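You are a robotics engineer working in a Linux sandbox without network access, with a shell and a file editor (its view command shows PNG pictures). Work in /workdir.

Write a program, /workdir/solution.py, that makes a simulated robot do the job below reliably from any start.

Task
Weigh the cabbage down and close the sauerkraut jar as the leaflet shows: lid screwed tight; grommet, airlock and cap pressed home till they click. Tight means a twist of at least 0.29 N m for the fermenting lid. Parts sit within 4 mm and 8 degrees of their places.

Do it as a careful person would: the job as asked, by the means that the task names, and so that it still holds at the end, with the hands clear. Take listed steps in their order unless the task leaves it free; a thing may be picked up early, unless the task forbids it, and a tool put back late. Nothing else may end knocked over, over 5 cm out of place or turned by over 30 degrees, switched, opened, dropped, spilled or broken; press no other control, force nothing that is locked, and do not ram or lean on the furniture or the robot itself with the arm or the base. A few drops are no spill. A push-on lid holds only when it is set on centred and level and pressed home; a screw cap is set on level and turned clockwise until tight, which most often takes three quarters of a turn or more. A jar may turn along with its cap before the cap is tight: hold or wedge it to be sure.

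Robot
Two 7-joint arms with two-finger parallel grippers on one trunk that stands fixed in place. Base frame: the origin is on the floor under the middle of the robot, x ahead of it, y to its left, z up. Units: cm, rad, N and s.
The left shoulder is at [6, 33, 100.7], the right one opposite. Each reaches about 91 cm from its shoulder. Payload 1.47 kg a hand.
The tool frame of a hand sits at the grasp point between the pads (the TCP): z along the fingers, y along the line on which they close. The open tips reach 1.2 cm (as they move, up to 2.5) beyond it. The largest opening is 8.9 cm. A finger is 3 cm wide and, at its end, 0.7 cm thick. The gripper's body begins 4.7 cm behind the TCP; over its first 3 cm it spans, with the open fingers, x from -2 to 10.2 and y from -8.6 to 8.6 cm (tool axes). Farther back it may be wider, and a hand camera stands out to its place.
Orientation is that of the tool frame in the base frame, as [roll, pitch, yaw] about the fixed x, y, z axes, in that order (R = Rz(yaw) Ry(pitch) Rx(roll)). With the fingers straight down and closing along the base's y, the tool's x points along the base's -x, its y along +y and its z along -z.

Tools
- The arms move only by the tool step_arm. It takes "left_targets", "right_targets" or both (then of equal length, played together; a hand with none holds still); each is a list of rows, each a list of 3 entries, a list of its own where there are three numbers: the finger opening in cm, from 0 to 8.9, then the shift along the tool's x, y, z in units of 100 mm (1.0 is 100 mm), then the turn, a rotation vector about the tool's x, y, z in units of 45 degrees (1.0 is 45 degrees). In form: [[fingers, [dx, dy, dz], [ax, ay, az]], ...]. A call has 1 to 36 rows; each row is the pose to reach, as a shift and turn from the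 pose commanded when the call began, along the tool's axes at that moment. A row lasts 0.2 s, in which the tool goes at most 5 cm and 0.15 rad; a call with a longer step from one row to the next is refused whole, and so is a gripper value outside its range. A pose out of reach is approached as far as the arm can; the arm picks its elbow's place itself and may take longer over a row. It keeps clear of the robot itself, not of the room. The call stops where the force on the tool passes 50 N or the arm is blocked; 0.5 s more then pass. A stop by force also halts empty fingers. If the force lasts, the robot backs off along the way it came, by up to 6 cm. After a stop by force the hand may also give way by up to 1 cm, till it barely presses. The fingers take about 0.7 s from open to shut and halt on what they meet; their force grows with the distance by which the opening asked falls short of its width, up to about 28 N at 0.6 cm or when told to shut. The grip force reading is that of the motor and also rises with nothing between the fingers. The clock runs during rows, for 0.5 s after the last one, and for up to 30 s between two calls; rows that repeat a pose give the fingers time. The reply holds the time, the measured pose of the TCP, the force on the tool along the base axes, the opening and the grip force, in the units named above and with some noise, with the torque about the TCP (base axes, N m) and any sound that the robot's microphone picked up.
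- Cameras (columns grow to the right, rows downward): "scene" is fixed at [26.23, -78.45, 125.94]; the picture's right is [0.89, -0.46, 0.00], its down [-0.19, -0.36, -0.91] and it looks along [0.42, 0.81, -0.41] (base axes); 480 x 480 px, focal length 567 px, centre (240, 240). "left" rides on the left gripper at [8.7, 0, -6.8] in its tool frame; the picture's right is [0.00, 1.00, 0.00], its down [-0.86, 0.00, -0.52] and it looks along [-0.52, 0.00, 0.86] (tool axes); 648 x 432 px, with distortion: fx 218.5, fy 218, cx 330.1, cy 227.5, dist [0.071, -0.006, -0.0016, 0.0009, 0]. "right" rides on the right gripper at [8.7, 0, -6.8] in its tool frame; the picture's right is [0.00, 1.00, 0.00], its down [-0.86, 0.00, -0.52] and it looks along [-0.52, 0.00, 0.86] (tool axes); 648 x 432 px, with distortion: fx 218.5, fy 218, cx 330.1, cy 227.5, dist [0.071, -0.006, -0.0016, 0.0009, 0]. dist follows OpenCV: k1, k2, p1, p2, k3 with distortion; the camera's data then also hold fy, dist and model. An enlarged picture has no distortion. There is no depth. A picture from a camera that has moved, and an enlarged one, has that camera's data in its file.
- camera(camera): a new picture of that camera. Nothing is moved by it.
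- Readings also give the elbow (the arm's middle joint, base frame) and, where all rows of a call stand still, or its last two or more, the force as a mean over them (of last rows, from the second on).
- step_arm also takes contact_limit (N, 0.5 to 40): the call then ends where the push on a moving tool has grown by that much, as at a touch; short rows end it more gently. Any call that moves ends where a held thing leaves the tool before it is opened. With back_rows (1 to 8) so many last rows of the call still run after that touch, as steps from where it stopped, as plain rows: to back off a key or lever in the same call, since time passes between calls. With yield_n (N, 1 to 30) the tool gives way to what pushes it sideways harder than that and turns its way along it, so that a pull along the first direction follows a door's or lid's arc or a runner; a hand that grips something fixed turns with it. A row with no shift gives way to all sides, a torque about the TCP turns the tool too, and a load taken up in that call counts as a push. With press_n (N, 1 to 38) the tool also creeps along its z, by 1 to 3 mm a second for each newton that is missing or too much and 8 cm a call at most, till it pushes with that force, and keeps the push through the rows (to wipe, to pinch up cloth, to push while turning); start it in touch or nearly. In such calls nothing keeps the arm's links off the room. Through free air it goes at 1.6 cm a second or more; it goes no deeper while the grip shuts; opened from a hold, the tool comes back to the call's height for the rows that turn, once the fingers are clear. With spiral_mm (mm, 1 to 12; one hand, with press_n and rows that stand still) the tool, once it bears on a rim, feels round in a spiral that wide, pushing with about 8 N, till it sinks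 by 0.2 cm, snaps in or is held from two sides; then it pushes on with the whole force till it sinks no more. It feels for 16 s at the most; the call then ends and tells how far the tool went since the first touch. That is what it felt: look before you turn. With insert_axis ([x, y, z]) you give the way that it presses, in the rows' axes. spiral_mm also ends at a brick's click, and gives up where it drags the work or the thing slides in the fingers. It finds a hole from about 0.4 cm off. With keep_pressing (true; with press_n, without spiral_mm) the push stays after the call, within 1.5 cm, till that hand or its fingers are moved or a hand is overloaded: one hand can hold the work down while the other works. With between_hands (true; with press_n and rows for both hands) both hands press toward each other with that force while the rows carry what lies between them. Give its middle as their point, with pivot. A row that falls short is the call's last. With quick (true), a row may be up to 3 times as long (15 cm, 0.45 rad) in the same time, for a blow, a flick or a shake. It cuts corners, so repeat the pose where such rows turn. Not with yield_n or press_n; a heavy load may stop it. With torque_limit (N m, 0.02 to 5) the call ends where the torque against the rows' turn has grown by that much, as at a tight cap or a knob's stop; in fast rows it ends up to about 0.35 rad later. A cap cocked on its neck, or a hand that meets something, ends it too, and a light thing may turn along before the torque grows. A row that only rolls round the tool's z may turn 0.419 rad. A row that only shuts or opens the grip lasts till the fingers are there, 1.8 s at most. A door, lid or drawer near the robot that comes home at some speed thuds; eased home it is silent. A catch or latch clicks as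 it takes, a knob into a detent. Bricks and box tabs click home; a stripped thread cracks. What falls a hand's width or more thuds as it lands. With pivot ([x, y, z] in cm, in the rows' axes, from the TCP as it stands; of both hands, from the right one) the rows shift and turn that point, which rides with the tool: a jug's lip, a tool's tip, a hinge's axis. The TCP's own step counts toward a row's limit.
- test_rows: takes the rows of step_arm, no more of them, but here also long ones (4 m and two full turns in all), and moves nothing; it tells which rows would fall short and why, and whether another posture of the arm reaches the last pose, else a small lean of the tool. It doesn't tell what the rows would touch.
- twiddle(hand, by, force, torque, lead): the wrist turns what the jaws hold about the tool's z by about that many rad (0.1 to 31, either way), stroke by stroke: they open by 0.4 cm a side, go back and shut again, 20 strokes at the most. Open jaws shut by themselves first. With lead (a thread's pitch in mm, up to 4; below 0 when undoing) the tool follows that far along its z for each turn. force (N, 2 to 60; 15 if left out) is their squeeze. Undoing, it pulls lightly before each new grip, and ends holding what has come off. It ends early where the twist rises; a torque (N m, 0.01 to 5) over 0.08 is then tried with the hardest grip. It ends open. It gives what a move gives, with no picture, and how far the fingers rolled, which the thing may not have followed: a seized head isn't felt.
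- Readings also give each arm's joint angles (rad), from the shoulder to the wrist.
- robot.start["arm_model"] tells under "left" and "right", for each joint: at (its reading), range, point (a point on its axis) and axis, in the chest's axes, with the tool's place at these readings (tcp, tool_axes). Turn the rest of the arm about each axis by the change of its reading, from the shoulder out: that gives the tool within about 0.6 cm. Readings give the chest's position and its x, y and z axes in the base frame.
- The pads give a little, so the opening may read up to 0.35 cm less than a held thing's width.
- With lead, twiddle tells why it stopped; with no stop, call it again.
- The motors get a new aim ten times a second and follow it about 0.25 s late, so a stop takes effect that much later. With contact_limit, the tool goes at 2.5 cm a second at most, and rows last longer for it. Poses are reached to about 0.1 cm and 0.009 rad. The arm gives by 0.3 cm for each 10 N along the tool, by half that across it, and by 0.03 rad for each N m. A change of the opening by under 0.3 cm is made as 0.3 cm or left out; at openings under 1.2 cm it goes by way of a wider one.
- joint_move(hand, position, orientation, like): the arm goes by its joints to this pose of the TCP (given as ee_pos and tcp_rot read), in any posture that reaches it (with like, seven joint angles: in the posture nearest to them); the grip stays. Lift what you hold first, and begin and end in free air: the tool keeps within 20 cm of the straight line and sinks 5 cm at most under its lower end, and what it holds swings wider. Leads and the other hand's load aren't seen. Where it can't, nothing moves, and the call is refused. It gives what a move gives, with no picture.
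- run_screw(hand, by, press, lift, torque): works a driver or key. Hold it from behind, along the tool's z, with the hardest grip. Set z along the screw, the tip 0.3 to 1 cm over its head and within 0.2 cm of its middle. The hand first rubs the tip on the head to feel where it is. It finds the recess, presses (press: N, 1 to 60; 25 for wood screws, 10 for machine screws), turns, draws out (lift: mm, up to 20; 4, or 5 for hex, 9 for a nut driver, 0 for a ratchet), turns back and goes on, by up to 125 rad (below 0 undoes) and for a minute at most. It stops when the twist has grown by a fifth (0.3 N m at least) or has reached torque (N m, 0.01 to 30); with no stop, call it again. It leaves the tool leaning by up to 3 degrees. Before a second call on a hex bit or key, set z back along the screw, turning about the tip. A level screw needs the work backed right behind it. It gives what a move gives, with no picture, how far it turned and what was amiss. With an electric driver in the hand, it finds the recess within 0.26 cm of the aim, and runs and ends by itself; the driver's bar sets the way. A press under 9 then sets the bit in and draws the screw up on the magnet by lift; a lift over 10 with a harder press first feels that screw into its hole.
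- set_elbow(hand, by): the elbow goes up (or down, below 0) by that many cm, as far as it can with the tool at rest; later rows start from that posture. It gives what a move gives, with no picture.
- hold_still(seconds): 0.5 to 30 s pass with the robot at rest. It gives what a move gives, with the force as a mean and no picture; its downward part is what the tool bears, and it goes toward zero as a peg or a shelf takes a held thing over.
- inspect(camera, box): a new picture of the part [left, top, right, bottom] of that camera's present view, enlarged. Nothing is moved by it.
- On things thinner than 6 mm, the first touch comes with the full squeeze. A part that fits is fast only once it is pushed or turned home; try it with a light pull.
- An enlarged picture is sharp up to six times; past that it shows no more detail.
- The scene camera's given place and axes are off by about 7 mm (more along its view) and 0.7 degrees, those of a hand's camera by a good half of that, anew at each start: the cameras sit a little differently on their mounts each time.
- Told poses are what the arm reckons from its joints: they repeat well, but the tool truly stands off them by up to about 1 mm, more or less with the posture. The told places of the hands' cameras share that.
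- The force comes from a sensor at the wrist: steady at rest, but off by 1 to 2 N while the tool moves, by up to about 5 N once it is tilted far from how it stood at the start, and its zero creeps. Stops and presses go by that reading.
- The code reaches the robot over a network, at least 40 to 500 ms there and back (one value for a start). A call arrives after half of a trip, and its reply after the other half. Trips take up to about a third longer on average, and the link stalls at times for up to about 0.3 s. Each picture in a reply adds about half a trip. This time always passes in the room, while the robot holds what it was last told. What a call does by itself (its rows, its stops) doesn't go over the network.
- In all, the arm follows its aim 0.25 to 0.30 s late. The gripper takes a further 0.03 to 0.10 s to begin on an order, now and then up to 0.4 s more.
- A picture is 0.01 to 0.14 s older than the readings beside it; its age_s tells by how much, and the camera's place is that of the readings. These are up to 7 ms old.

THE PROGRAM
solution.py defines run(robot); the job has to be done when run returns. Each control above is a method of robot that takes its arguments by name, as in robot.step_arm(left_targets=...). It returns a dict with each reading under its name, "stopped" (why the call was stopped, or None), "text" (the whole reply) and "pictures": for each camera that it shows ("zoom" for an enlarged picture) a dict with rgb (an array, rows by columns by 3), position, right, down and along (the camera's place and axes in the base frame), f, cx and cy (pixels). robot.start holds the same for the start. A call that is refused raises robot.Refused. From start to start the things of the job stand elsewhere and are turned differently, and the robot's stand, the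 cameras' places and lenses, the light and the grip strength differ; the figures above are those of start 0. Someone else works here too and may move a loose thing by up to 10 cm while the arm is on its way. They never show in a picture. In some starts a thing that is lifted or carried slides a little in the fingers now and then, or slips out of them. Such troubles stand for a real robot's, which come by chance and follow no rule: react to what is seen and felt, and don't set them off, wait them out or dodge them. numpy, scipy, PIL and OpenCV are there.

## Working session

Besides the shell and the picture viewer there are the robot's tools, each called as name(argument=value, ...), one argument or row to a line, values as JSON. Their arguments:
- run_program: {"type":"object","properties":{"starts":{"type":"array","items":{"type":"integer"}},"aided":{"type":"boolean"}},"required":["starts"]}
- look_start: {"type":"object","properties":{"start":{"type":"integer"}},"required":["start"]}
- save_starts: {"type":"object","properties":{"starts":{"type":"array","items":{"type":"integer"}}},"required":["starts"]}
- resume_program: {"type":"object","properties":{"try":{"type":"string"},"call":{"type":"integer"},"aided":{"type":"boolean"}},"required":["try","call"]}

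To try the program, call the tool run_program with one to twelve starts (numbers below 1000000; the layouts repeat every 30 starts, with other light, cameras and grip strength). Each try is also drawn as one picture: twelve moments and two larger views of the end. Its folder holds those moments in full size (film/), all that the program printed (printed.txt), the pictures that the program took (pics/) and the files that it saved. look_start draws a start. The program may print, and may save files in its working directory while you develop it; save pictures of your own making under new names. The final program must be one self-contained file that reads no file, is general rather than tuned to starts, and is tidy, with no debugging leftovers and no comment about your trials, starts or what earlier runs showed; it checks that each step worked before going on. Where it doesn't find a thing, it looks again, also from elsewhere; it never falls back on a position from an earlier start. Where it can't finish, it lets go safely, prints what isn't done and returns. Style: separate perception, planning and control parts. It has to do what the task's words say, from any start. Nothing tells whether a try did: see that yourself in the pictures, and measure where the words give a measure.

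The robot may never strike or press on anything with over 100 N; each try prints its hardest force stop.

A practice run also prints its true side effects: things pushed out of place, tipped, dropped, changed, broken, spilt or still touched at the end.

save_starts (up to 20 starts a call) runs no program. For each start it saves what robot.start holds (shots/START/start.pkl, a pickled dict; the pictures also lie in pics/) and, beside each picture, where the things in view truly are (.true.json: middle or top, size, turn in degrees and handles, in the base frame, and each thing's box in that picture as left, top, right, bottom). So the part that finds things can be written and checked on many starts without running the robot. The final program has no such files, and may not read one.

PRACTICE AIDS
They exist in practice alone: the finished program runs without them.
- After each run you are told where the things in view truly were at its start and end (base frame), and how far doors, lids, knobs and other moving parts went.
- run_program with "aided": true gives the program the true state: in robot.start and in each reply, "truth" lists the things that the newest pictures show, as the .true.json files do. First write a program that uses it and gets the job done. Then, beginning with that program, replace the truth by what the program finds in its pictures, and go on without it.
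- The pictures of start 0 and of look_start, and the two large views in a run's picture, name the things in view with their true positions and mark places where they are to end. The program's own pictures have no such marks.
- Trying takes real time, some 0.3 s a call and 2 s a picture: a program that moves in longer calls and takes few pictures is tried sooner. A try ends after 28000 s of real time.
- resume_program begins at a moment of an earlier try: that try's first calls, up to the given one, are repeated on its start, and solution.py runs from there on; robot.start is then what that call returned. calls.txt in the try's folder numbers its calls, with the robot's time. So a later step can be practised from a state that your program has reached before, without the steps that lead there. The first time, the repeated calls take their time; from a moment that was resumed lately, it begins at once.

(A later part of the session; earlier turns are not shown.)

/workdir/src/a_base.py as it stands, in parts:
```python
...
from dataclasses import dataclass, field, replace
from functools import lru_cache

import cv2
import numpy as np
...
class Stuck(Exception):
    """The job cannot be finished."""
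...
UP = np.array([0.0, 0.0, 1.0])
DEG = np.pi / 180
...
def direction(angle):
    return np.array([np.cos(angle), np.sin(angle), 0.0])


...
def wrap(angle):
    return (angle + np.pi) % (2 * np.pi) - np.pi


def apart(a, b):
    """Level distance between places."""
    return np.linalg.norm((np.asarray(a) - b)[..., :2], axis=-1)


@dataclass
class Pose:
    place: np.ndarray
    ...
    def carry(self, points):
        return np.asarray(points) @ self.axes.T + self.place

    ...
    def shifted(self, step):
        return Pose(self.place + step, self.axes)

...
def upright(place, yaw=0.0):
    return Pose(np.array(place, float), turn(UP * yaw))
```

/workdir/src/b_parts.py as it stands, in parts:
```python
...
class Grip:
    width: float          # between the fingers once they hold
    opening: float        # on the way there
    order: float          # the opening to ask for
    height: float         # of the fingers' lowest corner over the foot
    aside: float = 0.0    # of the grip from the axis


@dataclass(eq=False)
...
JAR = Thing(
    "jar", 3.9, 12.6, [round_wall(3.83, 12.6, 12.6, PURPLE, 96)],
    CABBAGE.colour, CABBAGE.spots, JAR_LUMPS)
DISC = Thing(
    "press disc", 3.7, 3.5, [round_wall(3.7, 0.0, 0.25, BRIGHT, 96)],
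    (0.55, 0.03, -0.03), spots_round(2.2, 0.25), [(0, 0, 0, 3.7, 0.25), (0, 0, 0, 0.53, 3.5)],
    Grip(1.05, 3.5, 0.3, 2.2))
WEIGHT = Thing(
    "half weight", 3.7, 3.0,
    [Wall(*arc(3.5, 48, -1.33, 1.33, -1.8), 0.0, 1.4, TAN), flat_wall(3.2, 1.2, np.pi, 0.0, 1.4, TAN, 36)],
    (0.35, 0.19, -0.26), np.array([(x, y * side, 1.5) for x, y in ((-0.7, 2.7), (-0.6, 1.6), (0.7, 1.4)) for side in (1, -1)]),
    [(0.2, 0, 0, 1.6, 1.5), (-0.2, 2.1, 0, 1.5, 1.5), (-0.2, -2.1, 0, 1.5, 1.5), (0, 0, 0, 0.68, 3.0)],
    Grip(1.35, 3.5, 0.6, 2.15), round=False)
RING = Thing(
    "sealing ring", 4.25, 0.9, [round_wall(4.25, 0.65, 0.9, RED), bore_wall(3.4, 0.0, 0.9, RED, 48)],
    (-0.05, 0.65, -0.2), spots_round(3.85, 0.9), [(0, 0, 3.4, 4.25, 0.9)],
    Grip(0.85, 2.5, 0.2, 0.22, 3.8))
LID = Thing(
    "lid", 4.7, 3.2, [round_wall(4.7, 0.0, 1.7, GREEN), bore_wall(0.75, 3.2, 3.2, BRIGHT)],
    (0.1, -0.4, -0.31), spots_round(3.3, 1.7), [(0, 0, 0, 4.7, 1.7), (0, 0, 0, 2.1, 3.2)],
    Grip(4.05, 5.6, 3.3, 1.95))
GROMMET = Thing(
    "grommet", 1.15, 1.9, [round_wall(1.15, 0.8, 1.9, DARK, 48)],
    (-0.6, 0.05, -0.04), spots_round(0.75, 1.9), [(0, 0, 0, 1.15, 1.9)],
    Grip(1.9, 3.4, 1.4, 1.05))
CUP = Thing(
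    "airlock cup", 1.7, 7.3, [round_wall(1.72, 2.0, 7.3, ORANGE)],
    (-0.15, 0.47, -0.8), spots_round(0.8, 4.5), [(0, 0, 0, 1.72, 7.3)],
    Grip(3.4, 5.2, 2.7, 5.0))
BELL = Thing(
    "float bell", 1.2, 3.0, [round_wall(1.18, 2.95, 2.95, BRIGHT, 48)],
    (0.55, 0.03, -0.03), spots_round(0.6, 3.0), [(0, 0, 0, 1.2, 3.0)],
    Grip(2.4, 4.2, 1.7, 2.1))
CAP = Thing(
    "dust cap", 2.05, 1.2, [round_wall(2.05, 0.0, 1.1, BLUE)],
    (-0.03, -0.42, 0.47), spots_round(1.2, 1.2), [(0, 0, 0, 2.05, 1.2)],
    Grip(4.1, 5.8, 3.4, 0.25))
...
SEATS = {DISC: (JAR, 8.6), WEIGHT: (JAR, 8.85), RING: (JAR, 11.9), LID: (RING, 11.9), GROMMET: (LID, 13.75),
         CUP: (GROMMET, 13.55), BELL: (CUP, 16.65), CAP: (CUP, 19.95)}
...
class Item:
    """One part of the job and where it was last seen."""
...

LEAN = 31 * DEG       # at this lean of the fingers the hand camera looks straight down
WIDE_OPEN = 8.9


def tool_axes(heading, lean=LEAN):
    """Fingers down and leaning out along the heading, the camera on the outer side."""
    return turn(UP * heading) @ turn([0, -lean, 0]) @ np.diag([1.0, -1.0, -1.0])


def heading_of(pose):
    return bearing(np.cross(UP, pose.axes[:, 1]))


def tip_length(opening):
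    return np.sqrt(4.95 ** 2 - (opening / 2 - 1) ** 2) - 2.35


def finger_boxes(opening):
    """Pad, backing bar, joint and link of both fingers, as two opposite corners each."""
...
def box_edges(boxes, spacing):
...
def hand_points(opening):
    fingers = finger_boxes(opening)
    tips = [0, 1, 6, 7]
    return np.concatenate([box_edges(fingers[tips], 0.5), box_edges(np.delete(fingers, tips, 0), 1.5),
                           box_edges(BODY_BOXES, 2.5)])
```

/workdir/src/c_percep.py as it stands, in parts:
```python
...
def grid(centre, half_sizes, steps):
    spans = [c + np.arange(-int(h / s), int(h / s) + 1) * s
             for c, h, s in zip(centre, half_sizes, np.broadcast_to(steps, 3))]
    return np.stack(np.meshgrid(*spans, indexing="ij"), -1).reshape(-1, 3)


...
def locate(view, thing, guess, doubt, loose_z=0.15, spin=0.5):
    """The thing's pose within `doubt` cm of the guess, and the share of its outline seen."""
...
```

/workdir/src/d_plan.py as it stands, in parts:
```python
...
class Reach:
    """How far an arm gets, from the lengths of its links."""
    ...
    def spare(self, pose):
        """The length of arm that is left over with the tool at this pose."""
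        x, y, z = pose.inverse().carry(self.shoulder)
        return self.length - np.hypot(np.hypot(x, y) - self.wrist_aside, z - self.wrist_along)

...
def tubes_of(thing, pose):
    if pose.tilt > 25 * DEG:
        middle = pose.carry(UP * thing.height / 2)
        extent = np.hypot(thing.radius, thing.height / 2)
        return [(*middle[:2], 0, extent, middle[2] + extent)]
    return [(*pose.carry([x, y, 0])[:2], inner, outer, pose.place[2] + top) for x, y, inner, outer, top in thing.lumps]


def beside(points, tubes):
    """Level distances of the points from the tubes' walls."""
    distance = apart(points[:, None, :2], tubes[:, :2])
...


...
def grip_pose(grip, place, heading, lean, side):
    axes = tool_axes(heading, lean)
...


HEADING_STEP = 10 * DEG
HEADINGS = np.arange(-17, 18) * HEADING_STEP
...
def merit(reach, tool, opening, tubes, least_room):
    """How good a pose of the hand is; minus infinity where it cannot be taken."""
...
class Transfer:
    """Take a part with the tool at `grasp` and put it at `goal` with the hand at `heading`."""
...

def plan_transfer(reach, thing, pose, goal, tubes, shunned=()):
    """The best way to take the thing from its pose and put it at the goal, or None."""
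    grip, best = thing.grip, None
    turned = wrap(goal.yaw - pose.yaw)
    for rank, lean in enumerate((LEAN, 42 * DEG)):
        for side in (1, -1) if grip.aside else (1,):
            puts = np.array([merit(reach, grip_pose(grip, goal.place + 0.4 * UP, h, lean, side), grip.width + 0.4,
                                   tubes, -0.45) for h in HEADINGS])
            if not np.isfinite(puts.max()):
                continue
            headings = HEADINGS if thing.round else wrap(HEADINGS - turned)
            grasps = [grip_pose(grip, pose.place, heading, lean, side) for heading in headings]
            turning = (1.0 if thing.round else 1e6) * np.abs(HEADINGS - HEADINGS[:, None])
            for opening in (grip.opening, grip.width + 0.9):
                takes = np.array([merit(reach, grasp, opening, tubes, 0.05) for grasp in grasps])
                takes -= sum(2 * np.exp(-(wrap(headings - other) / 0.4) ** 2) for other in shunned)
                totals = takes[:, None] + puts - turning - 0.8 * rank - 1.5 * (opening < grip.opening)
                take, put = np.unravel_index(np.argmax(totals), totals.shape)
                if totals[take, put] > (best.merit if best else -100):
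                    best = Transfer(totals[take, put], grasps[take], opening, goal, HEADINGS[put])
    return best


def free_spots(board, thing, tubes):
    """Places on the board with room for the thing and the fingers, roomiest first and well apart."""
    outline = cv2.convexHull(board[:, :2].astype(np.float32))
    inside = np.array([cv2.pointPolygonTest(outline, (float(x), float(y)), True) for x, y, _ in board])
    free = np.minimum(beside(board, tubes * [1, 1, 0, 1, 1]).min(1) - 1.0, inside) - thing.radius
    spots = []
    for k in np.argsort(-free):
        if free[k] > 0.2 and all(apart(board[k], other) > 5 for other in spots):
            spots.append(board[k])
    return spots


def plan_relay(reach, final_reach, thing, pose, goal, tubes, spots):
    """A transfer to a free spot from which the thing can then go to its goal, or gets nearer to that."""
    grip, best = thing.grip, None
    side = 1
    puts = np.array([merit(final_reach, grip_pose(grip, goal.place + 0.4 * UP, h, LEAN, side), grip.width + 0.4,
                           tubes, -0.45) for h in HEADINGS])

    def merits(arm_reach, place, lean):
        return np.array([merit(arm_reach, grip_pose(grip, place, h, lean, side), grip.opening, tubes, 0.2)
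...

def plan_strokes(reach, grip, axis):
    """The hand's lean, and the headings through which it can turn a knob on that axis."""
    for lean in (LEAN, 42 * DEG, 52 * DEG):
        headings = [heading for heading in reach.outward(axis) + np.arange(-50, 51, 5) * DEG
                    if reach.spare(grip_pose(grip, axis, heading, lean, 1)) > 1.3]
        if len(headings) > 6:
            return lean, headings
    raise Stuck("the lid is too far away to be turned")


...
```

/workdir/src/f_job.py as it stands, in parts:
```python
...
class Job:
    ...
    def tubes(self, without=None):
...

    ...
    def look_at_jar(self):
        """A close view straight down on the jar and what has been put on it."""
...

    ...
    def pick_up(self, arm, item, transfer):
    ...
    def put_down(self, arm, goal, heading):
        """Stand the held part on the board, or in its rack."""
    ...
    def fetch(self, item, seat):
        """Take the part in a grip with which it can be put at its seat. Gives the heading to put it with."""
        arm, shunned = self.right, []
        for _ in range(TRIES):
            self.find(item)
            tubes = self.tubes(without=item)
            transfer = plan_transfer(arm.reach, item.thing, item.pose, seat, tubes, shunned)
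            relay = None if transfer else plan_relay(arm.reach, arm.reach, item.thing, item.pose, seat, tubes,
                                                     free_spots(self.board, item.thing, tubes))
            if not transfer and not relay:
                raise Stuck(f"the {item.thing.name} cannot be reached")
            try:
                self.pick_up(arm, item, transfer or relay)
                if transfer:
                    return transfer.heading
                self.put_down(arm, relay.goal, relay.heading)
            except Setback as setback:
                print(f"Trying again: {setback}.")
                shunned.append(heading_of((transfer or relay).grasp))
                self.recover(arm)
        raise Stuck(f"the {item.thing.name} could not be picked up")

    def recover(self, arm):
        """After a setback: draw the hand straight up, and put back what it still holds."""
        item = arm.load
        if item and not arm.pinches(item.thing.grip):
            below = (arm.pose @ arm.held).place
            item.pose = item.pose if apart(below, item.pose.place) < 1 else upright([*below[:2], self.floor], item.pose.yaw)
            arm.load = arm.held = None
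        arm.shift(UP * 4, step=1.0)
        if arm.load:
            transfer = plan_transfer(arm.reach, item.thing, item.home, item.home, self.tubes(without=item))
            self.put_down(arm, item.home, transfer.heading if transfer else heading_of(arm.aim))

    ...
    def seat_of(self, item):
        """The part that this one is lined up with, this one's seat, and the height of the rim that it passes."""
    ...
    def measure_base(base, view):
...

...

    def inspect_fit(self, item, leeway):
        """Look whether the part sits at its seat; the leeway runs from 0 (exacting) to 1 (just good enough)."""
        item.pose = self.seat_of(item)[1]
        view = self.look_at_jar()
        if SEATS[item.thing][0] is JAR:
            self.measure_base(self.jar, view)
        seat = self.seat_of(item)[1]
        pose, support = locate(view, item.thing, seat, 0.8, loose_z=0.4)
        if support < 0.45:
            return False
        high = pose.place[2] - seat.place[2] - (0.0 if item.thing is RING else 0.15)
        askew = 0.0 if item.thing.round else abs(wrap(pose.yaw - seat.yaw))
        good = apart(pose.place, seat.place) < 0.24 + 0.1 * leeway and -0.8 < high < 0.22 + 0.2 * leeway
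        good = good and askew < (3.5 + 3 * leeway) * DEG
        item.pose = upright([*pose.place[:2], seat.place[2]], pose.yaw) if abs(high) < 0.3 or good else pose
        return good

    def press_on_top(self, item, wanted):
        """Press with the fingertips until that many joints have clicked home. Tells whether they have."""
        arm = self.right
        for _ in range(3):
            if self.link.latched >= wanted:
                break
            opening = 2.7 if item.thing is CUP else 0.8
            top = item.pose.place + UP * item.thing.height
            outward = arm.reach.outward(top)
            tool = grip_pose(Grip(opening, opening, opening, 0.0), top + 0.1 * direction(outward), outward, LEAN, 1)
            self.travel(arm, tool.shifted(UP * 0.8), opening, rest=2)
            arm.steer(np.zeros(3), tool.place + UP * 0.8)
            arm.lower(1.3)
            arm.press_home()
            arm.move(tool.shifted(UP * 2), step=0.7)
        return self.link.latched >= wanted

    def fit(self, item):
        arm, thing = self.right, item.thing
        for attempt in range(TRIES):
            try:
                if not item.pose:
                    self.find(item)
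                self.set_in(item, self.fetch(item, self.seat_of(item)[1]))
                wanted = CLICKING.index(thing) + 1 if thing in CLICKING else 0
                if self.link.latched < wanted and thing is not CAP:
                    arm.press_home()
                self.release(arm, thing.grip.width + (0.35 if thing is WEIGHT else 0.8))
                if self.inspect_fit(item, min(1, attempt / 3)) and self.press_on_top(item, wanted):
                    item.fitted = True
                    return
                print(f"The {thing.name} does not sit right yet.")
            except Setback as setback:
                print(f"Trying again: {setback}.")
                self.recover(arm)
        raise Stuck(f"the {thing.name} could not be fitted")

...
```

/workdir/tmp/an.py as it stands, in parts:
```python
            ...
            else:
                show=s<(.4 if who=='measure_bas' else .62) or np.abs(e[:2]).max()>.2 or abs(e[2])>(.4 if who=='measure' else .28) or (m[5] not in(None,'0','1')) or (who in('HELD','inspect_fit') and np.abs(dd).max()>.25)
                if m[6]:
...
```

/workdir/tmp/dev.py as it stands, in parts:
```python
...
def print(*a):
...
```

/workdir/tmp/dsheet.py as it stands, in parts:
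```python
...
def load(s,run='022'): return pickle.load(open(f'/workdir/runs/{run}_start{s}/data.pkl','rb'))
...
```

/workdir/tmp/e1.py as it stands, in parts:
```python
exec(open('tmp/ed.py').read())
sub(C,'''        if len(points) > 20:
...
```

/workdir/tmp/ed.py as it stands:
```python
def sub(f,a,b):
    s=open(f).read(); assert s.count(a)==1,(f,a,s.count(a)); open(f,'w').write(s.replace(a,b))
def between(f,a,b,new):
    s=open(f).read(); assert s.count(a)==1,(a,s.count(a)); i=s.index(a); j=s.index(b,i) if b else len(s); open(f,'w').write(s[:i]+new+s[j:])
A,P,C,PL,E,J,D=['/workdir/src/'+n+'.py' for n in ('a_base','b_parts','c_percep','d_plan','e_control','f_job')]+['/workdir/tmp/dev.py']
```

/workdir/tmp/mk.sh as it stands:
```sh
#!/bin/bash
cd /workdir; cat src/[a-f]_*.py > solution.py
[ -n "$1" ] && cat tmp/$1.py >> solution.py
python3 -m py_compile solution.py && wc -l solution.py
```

```bash
cd /workdir && cat > tmp/e2.py <<'E'
exec(open('tmp/ed.py').read())
sub(J,'''        item.pose = self.seat_of(item)[1]
        view = self.look_at_jar()
        if SEATS[item.thing][0] is JAR:
            self.measure_base(self.jar, view)
        seat = self.seat_of(item)[1]
        pose, support = locate(view, item.thing, seat, 0.8, loose_z=0.4)
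''','''        item.pose = seat = self.seat_of(item)[1]
        pose, support = locate(self.look_at_jar(), item.thing, seat, 0.8, loose_z=0.4)
''')
E
python3 tmp/e2.py
cat > tmp/t11.py <<'E'
exec(open('tmp/vw.py').read())
st=pickle.load(open('shots/3/start.pkl','rb')); R=Reach(st,'right')
jar=upright([81.5,-9,75]); tubes=np.array(tubes_of(JAR,jar)+tubes_of(DISC,upright([81.5,-9,83.6])))
def gp(place,h,lean,height,back):
    axes=tool_axes(h,lean); corner=place+UP*height-back*direction(h)
    return Pose(corner-axes@[-1.5,0,tip_length(1.35)],axes)
def fine(o):
    f=finger_boxes(o); return np.concatenate([box_edges(f[[0,1,6,7]],.1),hand_points(o)])
def rm(tool,o):
    p=tool.carry(P[o]); return np.maximum(beside(p,tubes),p[:,2:]-tubes[:,4]).min()
P={o:fine(o) for o in (1.3,1.7,2.2)}
for name,y in(('y+',1.88),('y-',-1.88)):
  for height in (2.15,2.35):
    print(name,'height',height,' cells: drop at 1.7 open/room at 2.2 open/spare')
    for lean in (31,38,45,52):
        row=[]
        for h in range(-60,100,15):
            pl=np.array([81.5,-9+y,83.85]); t=gp(pl,h*DEG,lean*DEG,height,.1); sp=min(R.spare(t),R.spare(t.shifted(5*UP)))
            if sp<.9: row.append('      -      '); continue
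            d=next(d for d in np.arange(0,3,.05) if rm(t.shifted(UP*d),1.7)>-.001)
            row.append(f'{h:3d}:{d:.2f}/{rm(t,2.2):+.1f}')
        print(lean,' '.join(row))
E
python3 tmp/t11.py
```

```text
y+ height 2.15  cells: drop at 1.7 open/room at 2.2 open/spare
31       -             -             -       -15:1.05/-0.5   0:1.15/-0.4  15:1.15/-0.5  30:0.85/-0.4  45:0.85/-0.4       -             -             -      
38       -             -             -       -15:1.00/-0.5   0:1.15/-0.4  15:1.15/-0.5  30:0.65/-0.4  45:0.60/-0.4  60:0.50/-0.3       -             -      
45       -             -       -30:0.60/-0.4 -15:1.00/-0.5   0:1.15/-0.4  15:1.15/-0.5  30:0.80/-0.3  45:0.35/-0.2  60:0.20/-0.2       -             -      
52       -             -       -30:0.75/-0.4 -15:0.90/-0.4   0:1.15/-0.4  15:1.15/-0.5  30:0.85/-0.4  45:0.55/-0.3  60:0.30/-0.1  75:0.05/+0.1       -      
y+ height 2.35  cells: drop at 1.7 open/room at 2.2 open/spare
31       -             -             -       -15:0.85/-0.5   0:0.95/-0.4  15:0.95/-0.4  30:0.65/-0.4  45:0.65/-0.4       -             -             -      
38       -             -             -       -15:0.80/-0.5   0:0.95/-0.4  15:0.95/-0.4  30:0.45/-0.3  45:0.40/-0.3  60:0.30/-0.2       -             -      
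45       -             -       -30:0.40/-0.3 -15:0.80/-0.4   0:0.95/-0.4  15:0.95/-0.5  30:0.60/-0.3  45:0.15/-0.1  60:0.00/-0.1       -             -      
52       -             -       -30:0.55/-0.3 -15:0.70/-0.4   0:0.95/-0.4  15:0.95/-0.5  30:0.65/-0.3  45:0.35/-0.1  60:0.10/-0.0  75:0.00/+0.1       -      
y- height 2.15  cells: drop at 1.7 open/room at 2.2 open/spare
31       -             -             -       -15:1.15/-0.5   0:1.15/-0.4  15:1.05/-0.5  30:0.80/-0.4  45:0.55/-0.3  60:0.40/-0.2       -             -      
38       -             -       -30:0.65/-0.4 -15:1.15/-0.5   0:1.15/-0.4  15:1.00/-0.5  30:0.70/-0.3  45:0.35/-0.2  60:0.20/-0.1       -             -      
45       -             -       -30:0.80/-0.3 -15:1.15/-0.5   0:1.15/-0.4  15:1.00/-0.5  30:0.60/-0.4  45:0.45/-0.3  60:0.40/-0.3       -             -      
52       -             -       -30:0.85/-0.4 -15:1.15/-0.5   0:1.15/-0.4  15:0.90/-0.4  30:0.75/-0.4  45:0.75/-0.4  60:0.65/-0.4  75:0.55/-0.3       -      
y- height 2.35  cells: drop at 1.7 open/room at 2.2 open/spare
31       -             -             -       -15:0.95/-0.4   0:0.95/-0.4  15:0.85/-0.5  30:0.60/-0.3  45:0.35/-0.2  60:0.20/-0.1       -             -      
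38       -             -       -30:0.45/-0.3 -15:0.95/-0.4   0:0.95/-0.4  15:0.80/-0.5  30:0.50/-0.3  45:0.15/-0.2  60:0.00/-0.0       -             -      
45       -             -       -30:0.60/-0.3 -15:0.95/-0.5   0:0.95/-0.4  15:0.80/-0.4  30:0.40/-0.3  45:0.25/-0.2  60:0.20/-0.2       -             -      
52       -             -       -30:0.65/-0.3 -15:0.95/-0.5   0:0.95/-0.4  15:0.70/-0.4  30:0.55/-0.3  45:0.55/-0.3  60:0.45/-0.3  75:0.35/-0.2       -      
```

```bash
cd /workdir && cat > tmp/e3.py <<'E'
exec(open('tmp/ed.py').read())
sub(P,'''LEAN = 31 * DEG       # at this lean of the fingers the hand camera looks straight down
WIDE_OPEN = 8.9
''','''WIDE_OPEN = 8.9
''')
sub(P,'''@dataclass
class Grip:''','''LEAN = 31 * DEG       # at this lean of the fingers the hand camera looks straight down


@dataclass
class Grip:''')
sub(P,'''    aside: float = 0.0    # of the grip from the axis
''','''    aside: float = 0.0    # of the grip from the axis
    leans: tuple = (LEAN, 42 * DEG)
''')
sub(P,'Grip(1.35, 3.5, 0.6, 2.15)','Grip(1.35, 3.5, 0.6, 2.2, leans=(38 * DEG, 45 * DEG))')
between(PL,'def plan_transfer(','def free_spots','''def put_merits(reach, grip, goal, lean, side, tubes, drop):
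    """For each heading, how well a part can be let go at most `drop` over the goal."""
    return np.array([merit(reach, grip_pose(grip, goal.place + drop * UP, heading, lean, side), grip.width + 0.4, tubes, -0.02)
                     for heading in HEADINGS])


def plan_transfer(reach, thing, pose, goal, tubes, drop, shunned=()):
    """The best way to take the thing from its pose and put it at the goal, or None."""
    grip, best = thing.grip, None
    headings = HEADINGS if thing.round else wrap(HEADINGS - goal.yaw + pose.yaw)
    turning = (1.0 if thing.round else 1e6) * np.abs(HEADINGS - HEADINGS[:, None])
    ways = [(grip.opening, 0.0), (grip.width + 0.9, 0.0), (grip.width + 0.7, 0.25)]
    for (rank, lean), side in product(enumerate(grip.leans), (1, -1) if grip.aside else (1,)):
        puts = put_merits(reach, grip, goal, lean, side, tubes, drop)
        for way, (opening, higher) in enumerate(ways if np.isfinite(puts.max()) else ()):
            grasps = [grip_pose(grip, pose.place + higher * UP, heading, lean, side) for heading in headings]
            takes = np.array([merit(reach, grasp, opening, tubes, 0.04) for grasp in grasps])
            takes -= sum(2 * np.exp(-(wrap(headings - other) / 0.4) ** 2) for other in shunned)
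            totals = takes[:, None] + puts - turning - 0.8 * rank - 1.5 * way
            take, put = np.unravel_index(np.argmax(totals), totals.shape)
            if totals[take, put] > (best.merit if best else -100):
                best = Transfer(totals[take, put], grasps[take], opening, goal, HEADINGS[put])
    return best


''')
between(PL,'def plan_relay(','def plan_strokes','''def plan_relay(reach, thing, pose, goal, tubes, drop, spots):
    """A transfer to a free spot from which the thing can then go to its goal, or gets nearer to that."""
    grip, best = thing.grip, None
    turns = HEADINGS - HEADINGS[:, None]

    def merits(place, lean):
        return np.array([merit(reach, grip_pose(grip, place, h, lean, 1), grip.opening, tubes, 0.2) for h in HEADINGS])

    puts = {lean: put_merits(reach, grip, goal, lean, 1, tubes, drop) for lean in grip.leans}
    picks = {lean: merits(pose.place, lean) for lean in (12 * DEG, 22 * DEG, LEAN, 45 * DEG)}
    for spot in sorted(spots, key=lambda place: apart(place, reach.shoulder))[:8]:
        onward = np.max([merits(spot, lean)[:, None] + put for lean, put in puts.items()], axis=0)
        left = np.abs(wrap(goal.yaw - pose.yaw - np.arange(36)[:, None, None] * HEADING_STEP - turns)) * (not thing.round)
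        later = (onward - 6 * np.maximum(0, left - HEADING_STEP / 2)).max(axis=(1, 2))
        for lean, first in picks.items():
            totals = first[:, None] + merits(spot, lean) - 0.02 * apart(spot, pose.place)
            totals += later[np.round(turns / HEADING_STEP).astype(int) % 36]
            take, put = np.unravel_index(np.argmax(totals), totals.shape)
            if totals[take, put] > (best.merit if best else -100):
                best = Transfer(totals[take, put], grip_pose(grip, pose.place, HEADINGS[take], lean, 1),
                                grip.opening, upright(spot, pose.yaw + turns[take, put]), HEADINGS[put])
    return best


def plan_fetch(reach, thing, pose, seat, tubes, board, shunned=()):
    """The next transfer toward the seat, by a grip that follows the part as far down as may be; or None."""
    for drop in (0.3, 0.6, 1.2):
        transfer = (plan_transfer(reach, thing, pose, seat, tubes, drop, shunned)
                    or plan_relay(reach, thing, pose, seat, tubes, drop, free_spots(board, thing, tubes)))
        if transfer:
            return transfer
    return None


''')
sub(A,'from functools import lru_cache\n','from functools import lru_cache\nfrom itertools import product\n')
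E
python3 tmp/e3.py
cat > tmp/t12.py <<'E'
exec(open('tmp/vw.py').read()); import time
st=pickle.load(open('shots/3/start.pkl','rb')); R=Reach(st,'right')
exec(open('src/e_control.py').read()); exec(open('src/f_job.py').read())
j=Job.__new__(Job); j.items=[Item(t) for t in (DISC, WEIGHT, WEIGHT, RING, LID, GROMMET, CUP, BELL, CAP)]
for it,p in zip(j.items,[(62.5,3.5,75),(73,12.15,75),(62.5,12.65,75),(62.5,-7.6,75),(62.5,-19.8,75),(74,-25,76.5),(74,-30.8,75.3),(60,-29,75),(66.5,-31.2,75)]): it.pose=upright(p,-90*DEG)
j.jar=Item(JAR,upright([81.5,-9,75],np.pi),fitted=True); j.board=grid((73,-9,75),(16,26,0),1.); j.racks={j.items[5]:j.items[5].pose.place,j.items[6]:j.items[6].pose.place}
def show(tag,it,tr,t):
    print(tag,it.thing.name,None if tr is None else f'h {heading_of(tr.grasp)/DEG:.0f}->{tr.heading/DEG:.0f} lean {180-tr.grasp.tilt/DEG:.0f} open {tr.opening:.2f} z {tr.grasp.place[2]:.2f} goal {tr.goal.place} {tr.goal.yaw/DEG:.0f} merit {tr.merit:.1f} spare {R.spare(tr.grasp):.1f}',f'{time.time()-t:.1f}s')
for it in j.items:
    seat=j.seat_of(it)[1]
    for k in range(4):
        t=time.time(); tr=plan_fetch(R,it.thing,it.pose,seat,j.tubes(it),j.board); show('  ',it,tr,t); it.pose=tr.goal
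        if tr.goal is seat: break
    it.pose=seat.shifted([.25,0,0]); t=time.time(); show('     redo',it,plan_fetch(R,it.thing,it.pose,seat,j.tubes(it),j.board),t)
    it.pose=seat; it.fitted=True
E
python3 tmp/t12.py
```

```text
   press disc h 30->30 lean 31 open 3.50 z 80.18 goal [81.5 -9.  83.6] 0 merit 6.0 spare 16.9 0.1s
     redo press disc h 20->20 lean 42 open 3.50 z 88.72 goal [81.5 -9.  83.6] 0 merit 4.3 spare 8.3 0.0s
   half weight h 50->50 lean 38 open 3.50 z 80.16 goal [ 81.5  -10.88  83.85] -90 merit 4.3 spare 5.0 0.0s
     redo half weight None 1.2s
   half weight h -20->110 lean 31 open 3.50 z 80.19 goal [62. 11. 75.] 40 merit 10.2 spare 5.4 0.4s
   half weight h 10->60 lean 38 open 3.50 z 80.16 goal [81.5  -7.12 83.85] 90 merit 3.6 spare 13.4 0.1s
     redo half weight h 60->60 lean 45 open 2.05 z 89.19 goal [81.5  -7.12 83.85] 90 merit -1.7 spare 4.2 0.0s
   sealing ring h 20->20 lean 31 open 2.50 z 78.19 goal [81.5 -9.  86.9] 0 merit 4.6 spare 21.5 0.6s
     redo sealing ring h 20->20 lean 31 open 2.50 z 90.09 goal [81.5 -9.  86.9] 0 merit 3.0 spare 4.5 0.6s
   lid h 20->20 lean 31 open 5.60 z 79.86 goal [81.5 -9.  86.9] 0 merit 6.4 spare 25.9 0.1s
     redo lid h 20->20 lean 31 open 5.60 z 91.76 goal [81.5 -9.  86.9] 0 merit 6.1 spare 4.1 0.0s
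   grommet h -10->10 lean 31 open 3.40 z 80.55 goal [81.5  -9.   88.75] 0 merit 2.3 spare 15.2 0.1s
     redo grommet None 2.1s
   airlock cup h 20->20 lean 31 open 5.20 z 83.26 goal [81.5  -9.   88.55] 0 merit 6.2 spare 15.6 0.1s
     redo airlock cup h 20->20 lean 31 open 5.20 z 96.51 goal [81.5  -9.   88.55] 0 merit 5.9 spare 3.3 0.0s
   float bell None 2.0sTraceback (most recent call last):
  File "/workdir/tmp/t12.py", line 12, in <module>
    t=time.time(); tr=plan_fetch(R,it.thing,it.pose,seat,j.tubes(it),j.board); show('  ',it,tr,t); it.pose=tr.goal
                                                                                                           ^^^^^^^
AttributeError: 'NoneType' object has no attribute 'goal'
```

```bash
cd /workdir && cat > tmp/e4.py <<'E'
exec(open('tmp/ed.py').read())
between(PL,'def plan_fetch(','def plan_strokes','''def plan_fetch(reach, thing, pose, seat, tubes, board, shunned=()):
    """The next transfer toward the seat, by a grip that follows the part as far down as may be; or None."""
    drops = [drop for drop in (0.3, 0.6, 1.2, 2.4) if any(
        np.isfinite(put_merits(reach, thing.grip, seat, lean, 1, tubes, drop).max()) for lean in thing.grip.leans)]
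    for drop in drops[:2]:
        transfer = (plan_transfer(reach, thing, pose, seat, tubes, drop, shunned)
                    or plan_relay(reach, thing, pose, seat, tubes, drop, free_spots(board, thing, tubes)))
        if transfer:
            return transfer
    return None


''')
between(J,'            tubes = self.tubes(without=item)\n            transfer = plan_transfer(arm.reach, item.thing, item.pose, seat','    def recover','''            transfer = self.plan_fetch(item, seat, shunned)
            if not transfer:
                raise Stuck(f"the {item.thing.name} cannot be reached")
            try:
                self.pick_up(arm, item, transfer)
                if transfer.goal is seat:
                    return transfer.heading
                self.put_down(arm, transfer.goal, transfer.heading)
            except Setback as setback:
                print(f"Trying again: {setback}.")
                shunned.append(heading_of(transfer.grasp))
                self.recover(arm)
        raise Stuck(f"the {item.thing.name} could not be picked up")

    def plan_fetch(self, item, seat, shunned=()):
        return plan_fetch(self.right.reach, item.thing, item.pose, seat, self.tubes(without=item), self.board, shunned)

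''')
sub(J,'item.home, item.home, self.tubes(without=item))','item.home, item.home, self.tubes(without=item), 0.3)')
between(J,'    def inspect_fit(','    def press_on_top','''    def misfit(self, item):
        """Look how far the part is from its seat: 0 is just there, and 1 is barely good enough."""
        item.pose = seat = self.seat_of(item)[1]
        pose, support = locate(self.look_at_jar(), item.thing, seat, 0.8, loose_z=0.4)
        if support < 0.45:
            return np.inf
        high = pose.place[2] - seat.place[2] - (0.0 if item.thing is RING else 0.15)
        askew = 0.0 if item.thing.round else abs(wrap(pose.yaw - seat.yaw))
        miss = max(apart(pose.place, seat.place) / 0.35, high / 0.4, -high / 1.2, askew / (6.5 * DEG))
        item.pose = upright([*pose.place[:2], seat.place[2]], pose.yaw) if abs(high) < 0.3 or miss < 1 else pose
        return miss

    def sits_well(self, item, attempt):
        """Exacting at first; content with good enough once a new try promises little."""
        miss = self.misfit(item)
        return miss < min(1, 0.65 + 0.12 * attempt) or (miss < 1 and not self.plan_fetch(item, self.seat_of(item)[1]))

''')
sub(J,'self.inspect_fit(item, min(1, attempt / 3))','self.sits_well(item, attempt)')
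E
python3 tmp/e4.py; sed -i 's/inspect_fit/misfit/g' tmp/an.py; sed -i 's/    it.pose=seat; it.fitted=True/    it.pose=seat.shifted(-UP*.5*(it.thing is LID)); it.fitted=True/' tmp/t12.py; python3 tmp/t12.py | tail -9; tmp/mk.sh dev
```

```text
     redo lid h 20->20 lean 31 open 5.60 z 91.76 goal [81.5 -9.  86.9] 0 merit 6.1 spare 4.1 0.1s
   grommet h -10->10 lean 31 open 3.40 z 80.55 goal [81.5  -9.   88.75] 0 merit 3.6 spare 15.2 0.1s
     redo grommet h 20->20 lean 31 open 3.40 z 92.80 goal [81.5  -9.   88.75] 0 merit 3.8 spare 4.1 0.1s
   airlock cup h 20->20 lean 31 open 5.20 z 83.26 goal [81.5  -9.   88.55] 0 merit 6.2 spare 15.6 0.1s
     redo airlock cup h 20->20 lean 31 open 5.20 z 96.51 goal [81.5  -9.   88.55] 0 merit 5.9 spare 3.3 0.1s
   float bell h 20->20 lean 31 open 4.20 z 80.10 goal [81.5  -9.   91.65] 0 merit 4.7 spare 29.5 0.1s
     redo float bell h 0->0 lean 42 open 4.20 z 96.68 goal [81.5  -9.   91.65] 0 merit 3.1 spare 6.8 0.1s
   dust cap h 20->20 lean 31 open 5.80 z 78.15 goal [81.5  -9.   94.95] 0 merit 5.1 spare 22.7 0.1s
     redo dust cap h 20->20 lean 42 open 5.80 z 98.05 goal [81.5  -9.   94.95] 0 merit 4.4 spare 7.2 0.1s
1635 solution.py
```

run_program(
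  starts=[18,3],
  aided=true,
)

```text
start 18: the program ran to its end; ended at 134 s after 53 calls; force stops 0; side effects: none; picture: runs/033_start18/film.png
truly, at the start (base frame, cm): press disc middle [62.5, 3.5, 76.7], turned -90.0 degrees; half weight middle [62.5, 12.4, 76.5], turned -90.0 degrees; half weight middle [73.0, 12.4, 76.5], turned -90.0 degrees; sealing ring middle [62.5, -7.6, 75.4], turned -90.0 degrees; float bell middle [60.0, -29.0, 76.5], turned -90.0 degrees; fermenting lid middle [62.5, -19.8, 76.6], turned -90.0 degrees; rubber grommet middle [74.0, -25.0, 77.4], turned -90.0 degrees; airlock cup middle [74.0, -30.8, 78.9], turned -90.0 degrees; dust cap middle [66.5, -31.2, 75.6], turned -90.0 degrees
truly, at the end (base frame, cm): press disc middle [81.4, -9.1, 85.3], turned -88.0 degrees; half weight middle [62.5, 12.4, 76.5], turned -90.0 degrees; half weight middle [73.0, 12.4, 76.5], turned -90.0 degrees; sealing ring middle [62.5, -7.6, 75.4], turned -90.0 degrees; float bell middle [60.0, -29.0, 76.5], turned -90.0 degrees; fermenting lid middle [62.5, -19.8, 76.6], turned -90.0 degrees; rubber grommet middle [74.0, -25.0, 77.4], turned -90.0 degrees; airlock cup middle [74.0, -30.8, 78.9], turned -90.0 degrees; dust cap middle [66.5, -31.2, 75.6], turned -90.0 degrees; slate slab middle [73.5, -9.0, 75.7], turned -90.0 degrees; sauerkraut jar middle [81.5, -9.0, 81.3], turned -90.0 degrees
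Trying again: the press disc slipped out of the fingers.
Not finished: the press disc is nowhere to be seen. Not fitted: press disc, half weight, half weight, sealing ring, lid, grommet, airlock cup, float bell, dust cap.

start 3: the program ran to its end; ended at 619 s after 324 calls; force stops 0; side effects: none; picture: runs/033_start3/film.png
truly, at the start (base frame, cm): press disc middle [62.5, 3.5, 76.7], turned -90.0 degrees; half weight middle [62.5, 12.4, 76.5], turned -90.0 degrees; half weight middle [73.0, 12.4, 76.5], turned -90.0 degrees; sealing ring middle [62.5, -7.6, 75.4], turned -90.0 degrees; float bell middle [60.0, -29.0, 76.5], turned -90.0 degrees; fermenting lid middle [62.5, -19.8, 76.6], turned -90.0 degrees; rubber grommet middle [74.0, -25.0, 77.4], turned -90.0 degrees; airlock cup middle [74.0, -30.8, 78.9], turned -90.0 degrees; dust cap middle [66.5, -31.2, 75.6], turned -90.0 degrees; sauerkraut jar middle [81.5, -9.0, 81.3], turned -90.0 degrees; slate slab middle [73.5, -9.0, 75.7], turned -90.0 degrees; orange t-shirt middle [76.1, 34.3, 77.2], its own corners (two of the hem, then the upper outer ends) [[76.6, 26.4, 74.1], [75.7, 33.6, 74.1], [85.9, 39.2, 74.1], [68.4, 28.8, 74.1]], the middle of its top edge [78.3, 42.6, 74.5], 21% lying open
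truly, at the end (base frame, cm): press disc middle [81.5, -9.4, 85.3], turned -99.0 degrees; half weight middle [81.7, -7.4, 85.4], turned 77.0 degrees; half weight middle [81.2, -11.7, 85.4], turned -93.0 degrees; sealing ring middle [81.5, -9.3, 87.3], turned -93.0 degrees; float bell middle [81.1, -9.2, 93.1], turned -92.0 degrees; fermenting lid middle [81.4, -9.3, 88.0], turned 173.0 degrees; rubber grommet middle [81.4, -9.3, 89.6], turned -72.0 degrees; airlock cup middle [81.4, -9.3, 92.2], turned -120.0 degrees; dust cap middle [81.4, -9.3, 95.5], turned -91.0 degrees; slate slab middle [73.4, -9.1, 75.7], turned -92.0 degrees; sauerkraut jar middle [81.4, -9.3, 81.3], turned -96.0 degrees
Trying again: the half weight slipped out of the fingers.
The lid is tight; it bore 0.45 N m.
Trying again: the airlock cup slipped out of the fingers.
The jar is closed.
```

```bash
cd /workdir && awk '/== fit press/{f=1} f' runs/033_start18/log.txt | sed 's/  */ /g' | cut -c1-170 | head -30; echo; awk '/== fit half/{f=1} f' runs/033_start3/log.txt | sed 's/  */ /g' | cut -c1-170 | grep -v "measure \|CONTACT\|Tz -\?0.0\|measure_b\|pick_up [a-z]* [a-z]* \[" | head -90
```

```text
== fit press disc t 77.2 call 26
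 [29] measure ss disc [62.47 3.61 74.86] s 1.00 d [ 0. 0.01 -0.06] tilt 0.0 err [-0.03 0.11 -0.09] Ttilt 0
 [33] pick_up ss disc [62.42 3.6 74.85] s 1.00 d [-0.05 -0.01 -0.07] tilt 0.0 err [-0.08 0.1 -0.1 ] Ttilt 0
 [35] pick_up h 30->30 lean 31 goal [81.49 -8.87 83.48] merit 6.0 w 1.05 f 18.0 q [ 0.19 -0.52 0.18]
 [37] HELD ss disc [ 78.46 -10.98 88.98] s 0.99 d [ 0.06 -0.03 -0.29] tilt 0.5 err [-0.06 0.12 -0.07] Ttilt 0
 [37] measure_bas jar [81.49 -8.88 74.87] s 0.77 d [ 0. -0.01 -0.01] tilt 0.0 err [-0.01 0.12 -0.13] Ttilt 0
 [38] ['stopped in row 8 (right hand): the held thing left the tool'] z 93.32
Trying again: the press disc slipped out of the fingers.
Not finished: the press disc is nowhere to be seen. Not fitted: press disc, half weight, half weight, sealing ring, lid, grommet, airlock cup, float bell, dust cap.
cpu 26 s

== fit half weight t 105.0 call 45
 [51] pick_up weight [73.02 12.74 74.97] s 1.00 d [0.05 0.04 0.09] tilt 0.0 yaw -89.9 err [ 0.02 0.09 -0.03] Ttilt 0 Tyaw -90.0
 [53] pick_up h 40->40 lean 38 goal [ 81.49 -10.85 83.76] merit 4.2 w 1.28 f 16.9 q [ 0.33 -0.43 0.3 ]
 [55] HELD weight [ 79.69 -10.29 89.12] s 1.00 d [-0.12 -0.05 -0.18] tilt 0.1 yaw -89.0 err [-0. 0.06 -0.28] Ttilt 0 Tyaw -90.0
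 [58] lower left -0.04 foot [ 81.47 -10.85 83.9 ]
 [62] misfit weight [ 81.42 -10.77 83.46] s 1.00 d [-0.09 0.09 -0.3 ] tilt 0.0 yaw -92.3 err [-0.09 -0.02 -0.44] Ttilt 0 Tyaw -92.0
== fit half weight t 136.1 call 62
 [68] pick_up weight [62.5 12.65 74.95] s 0.99 d [ 0.02 -0.05 0.07] tilt 0.0 yaw -89.9 err [-0. 0. -0.05] Ttilt 0 Tyaw -90.0
 [70] pick_up h -20->90 lean 31 goal [64.83 12.25 74.88] merit 10.2 w 1.28 f 22.7 q [-0.21 -0.44 0.86]
 [72] HELD weight [64.75 12.2 76.88] s 0.92 d [-0.05 -0.09 0. ] tilt 0.2 yaw 19.8 err [-0.01 -0.02 -0.12] Ttilt 0 Tyaw 20.0
 [76] lower left 0.65 foot [64.89 12.26 74.9 ]
 [86] pick_up weight [64.96 12.3 74.92] s 1.00 d [ 0.08 -0.06 0.04] tilt 0.0 yaw 19.9 err [-0.01 -0.01 -0.08] Ttilt 0 Tyaw 20.0
 [88] pick_up h -10->60 lean 38 goal [81.51 -7.1 83.76] merit 3.5 w 1.28 f 17.7 q [-0.31 -0.55 0.63]
 [89] ['stopped in row 6 (right hand): the held thing left the tool'] z 85.09
Trying again: the half weight slipped out of the fingers.
 [98] pick_up weight [67.38 8.15 74.92] s 1.00 d [ 0. -0.06 0.04] tilt 0.0 yaw 28.4 err [ 0. -0.03 -0.08] Ttilt 0 Tyaw 28.0
 [100] pick_up h -2->60 lean 38 goal [81.51 -7.1 83.76] merit 3.6 w 1.28 f 17.5 q [-0.35 -0.51 0.4 ]
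 [102] HELD weight [ 80.3 -10.84 89.3 ] s 0.81 d [-0.03 -0.02 -0. ] tilt 0.1 yaw 89.7 err [-0.1 0.02 -0.1 ] Ttilt 0 Tyaw 90.0
 [105] lower left -0.02 foot [81.47 -7.1 84.13]
 [109] misfit weight [81.52 -7.09 83.81] s 0.96 d [0.03 0.01 0.05] tilt 0.0 yaw 89.0 err [ 0.02 0.06 -0.09] Ttilt 0 Tyaw 89.0
== fit sealing ring t 221.6 call 109
 [117] pick_up h 20->20 lean 31 goal [81.49 -8.98 86.81] merit 4.6 w 0.88 f 17.1 q [-0.09 -0.45 0.03]
 [119] HELD ng ring [ 79.41 -13.67 89.38] s 0.98 d [0.12 0.03 0.05] tilt 0.1 err [ 0.01 0.03 -0.07] Ttilt 0
 [127] lower left 0.60 foot [81.54 -8.92 86.82]
 [131] misfit ng ring [81.54 -8.91 86.83] s 0.87 d [0.06 0.04 0.02] tilt 0.0 err [ 0.04 0.09 -0.02] Ttilt 0
== fit lid t 259.1 call 131
 [137] pick_up lid [ 62.49 -19.77 74.93] s 0.86 d [0.01 0.02 0.05] tilt 0.0 err [-0.01 0.03 -0.07] Ttilt 0
 [139] pick_up h 20->20 lean 31 goal [81.54 -8.91 86.81] merit 6.4 w 4.05 f 26.9 q [ 0.28 -0.25 -0.02]
 [141] HELD lid [ 78.03 -10.04 89.48] s 0.81 d [0. 0.01 0.01] tilt 0.1 err [ 0.03 0.06 -0.12] Ttilt 0
 [149] lower left 0.61 foot [81.59 -8.87 86.83]
 [153] misfit lid [81.53 -8.95 86.8 ] s 0.90 d [-0.03 -0.05 -0.01] tilt 0.0 err [ 0.03 0.05 -0.1 ] Ttilt 0
 h 15 z 91.68 Tz 0.11 F [ 3.1 -2.5 0.1] w 3.96
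 [189] ['stopped in row 7 (right hand): the torque grew by the amount asked'] z 91.33
 h -3 z 91.33 Tz 0.17 F [ 2.8 -1.5 -0.3] w 4.07
 h -4 z 91.33 Tz 0.29 F [ 3.2 -1.9 -0.2] w 4.07
 h -5 z 91.33 Tz 0.52 F [ 3.5 -2.1 -0.3] w 4.07
 h -5 z 91.33 Tz 0.29 F [ 2.2 -2.4 -0.1] w 4.07
 h -6 z 91.33 Tz 0.41 F [ 3.1 -1.8 -0.2] w 4.07
 h -8 z 91.32 Tz 0.27 F [ 3.1 -2.1 -0.2] w 4.07
 h -9 z 91.32 Tz 0.46 F [ 5.1 -1.9 -0.2] w 4.07
 h -9 z 91.32 Tz 0.32 F [ 4.5 -2.1 -0.1] w 4.07
 h -10 z 91.32 Tz 0.47 F [ 4.7 -2.3 -0.5] w 4.07
 [202] tighten_lid lid [81.42 -9.31 86.3 ] s 0.90 d [-0.11 -0.36 -0.11] tilt 0.0 err [ 0.02 -0.01 -0.1 ] Ttilt 0
The lid is tight; it bore 0.45 N m.
== fit grommet t 402.8 call 202
 [208] pick_up grommet [ 73.33 -24.99 76.37] s 1.00 d [-0.03 0.01 -0.01] tilt 0.0 err [-0.07 0.11 -0.08] Ttilt 0
 [210] pick_up h -10->10 lean 31 goal [81.42 -9.31 88.66] merit 3.6 w 1.67 f 9.7 q [-0.25 -0.19 0.21]
 [212] HELD grommet [77.73 -9.85 91.34] s 0.68 d [ 0.06 0.01 -0. ] tilt 0.0 err [ 0.03 0.05 -0.11] Ttilt 0
 [220] lower left 0.60 foot [81.4 -9.27 88.7 ]
 push [ 0.41 -0.44 0.55] z 92.89 lag 0.01
 push [ 1.04 -0.12 4.1 ] z 92.88 lag 0.50
 [223] ['heard: snap'] z 92.76
 push [-0.49 -1.06 21.03] z 92.76 lag 2.56
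 push [-0.49 -1.06 21.03] z 92.77 lag 2.08
 [224] press_home latched 1 foot [81.4 -9.3 88.59]
 [228] misfit grommet [81.39 -9.28 88.6 ] s 1.00 d [-0.01 0.02 -0.06] tilt 0.0 err [-0.01 0.02 -0.15] Ttilt 0
== fit airlock cup t 446.1 call 228
Trying again: the airlock cup slipped out of the fingers.
 [246] pick_up h 50->30 lean 31 goal [81.39 -9.28 88.46] merit 5.5 w 3.43 f 27.1 q [0.64 0.1 0.56]
 [248] HELD ock cup [ 78.17 -11.1 92.42] s 1.00 d [-0.02 0.01 0.01] tilt 0.3 err [-0.04 0.02 -0.13] Ttilt 0
 [252] lower left 2.44 foot [81.42 -9.31 90.31]
 [254] ease_in foot [81.34 -9.28 88.52]
 push [ 0.5 -0.74 0.56] z 96.51 lag -0.01
 push [ 1.53 -0.53 5.62] z 96.48 lag 0.46
 push [ 0.27 -0.42 16.16] z 96.47 lag 1.72
 push [ 1.22 -0.56 16.35] z 96.47 lag 2.97
 [259] ['heard: snap'] z 96.37
 push [ 2.39 -0.28 15.62] z 96.37 lag 3.51
 push [ 2.39 -0.28 15.62] z 96.37 lag 1.11
 [260] press_home latched 2 foot [81.34 -9.3 88.37]
 [264] misfit ock cup [81.39 -9.31 88.42] s 0.94 d [-0.02 -0.04 -0.04] tilt 0.0 err [-0.01 -0.01 -0.13] Ttilt 0
== fit float bell t 508.3 call 264
 [273] pick_up h 10->10 lean 31 goal [81.39 -9.31 91.56] merit 4.7 w 2.35 f 27.1 q [ 0.27 -0.31 -0.09]
 [275] HELD at bell [77.84 -9.98 97.33] s 1.00 d [ 0.02 0.02 -0. ] tilt 0.4 err [ 0.03 0.03 -0.17] Ttilt 0
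 [281] lower left -0.01 foot [81.36 -9.3 93.69]
 [285] misfit at bell [81.23 -9.22 91.35] s 0.98 d [-0.17 0.08 -0.21] tilt 0.0 err [ 0.03 -0.02 -0.25] Ttilt 0
== fit dust cap t 548.1 call 285
 [294] pick_up h 10->10 lean 31 goal [81.4 -9.3 94.86] merit 5.2 w 4.05 f 24.5 q [ 0.26 -0.31 -0.03]
 [296] HELD ust cap [77.74 -9.98 97.35] s 0.97 d [ 0.02 -0. -0. ] tilt 0.4 err [ 0.04 0.02 -0.15] Ttilt 0
 [304] lower left 0.63 foot [81.38 -9.31 94.91]
 [308] misfit ust cap [81.39 -9.27 95.01] s 1.00 d [-0.01 0.03 0.15] tilt 0.0 err [-0.01 0.03 0.01] Ttilt 0
 [316] lower left 0.61 foot None
 push [ 0.77 -0.85 0.92] z 99.11 lag 0.02
 push [ 1.64 -0.46 4.36] z 99.08 lag 0.49
 [319] ['heard: snap, pop'] z 98.9
 push [ 4.25 -0.07 21.01] z 98.9 lag 2.53
 [320] ['heard: snap'] z 98.89
 push [ 4.61 0.16 21.44] z 98.89 lag 3.39
 push [ 4.61 0.16 21.44] z 98.95 lag 2.10
 [321] press_home latched 3 foot [81.34 -9.37 98.95]
```

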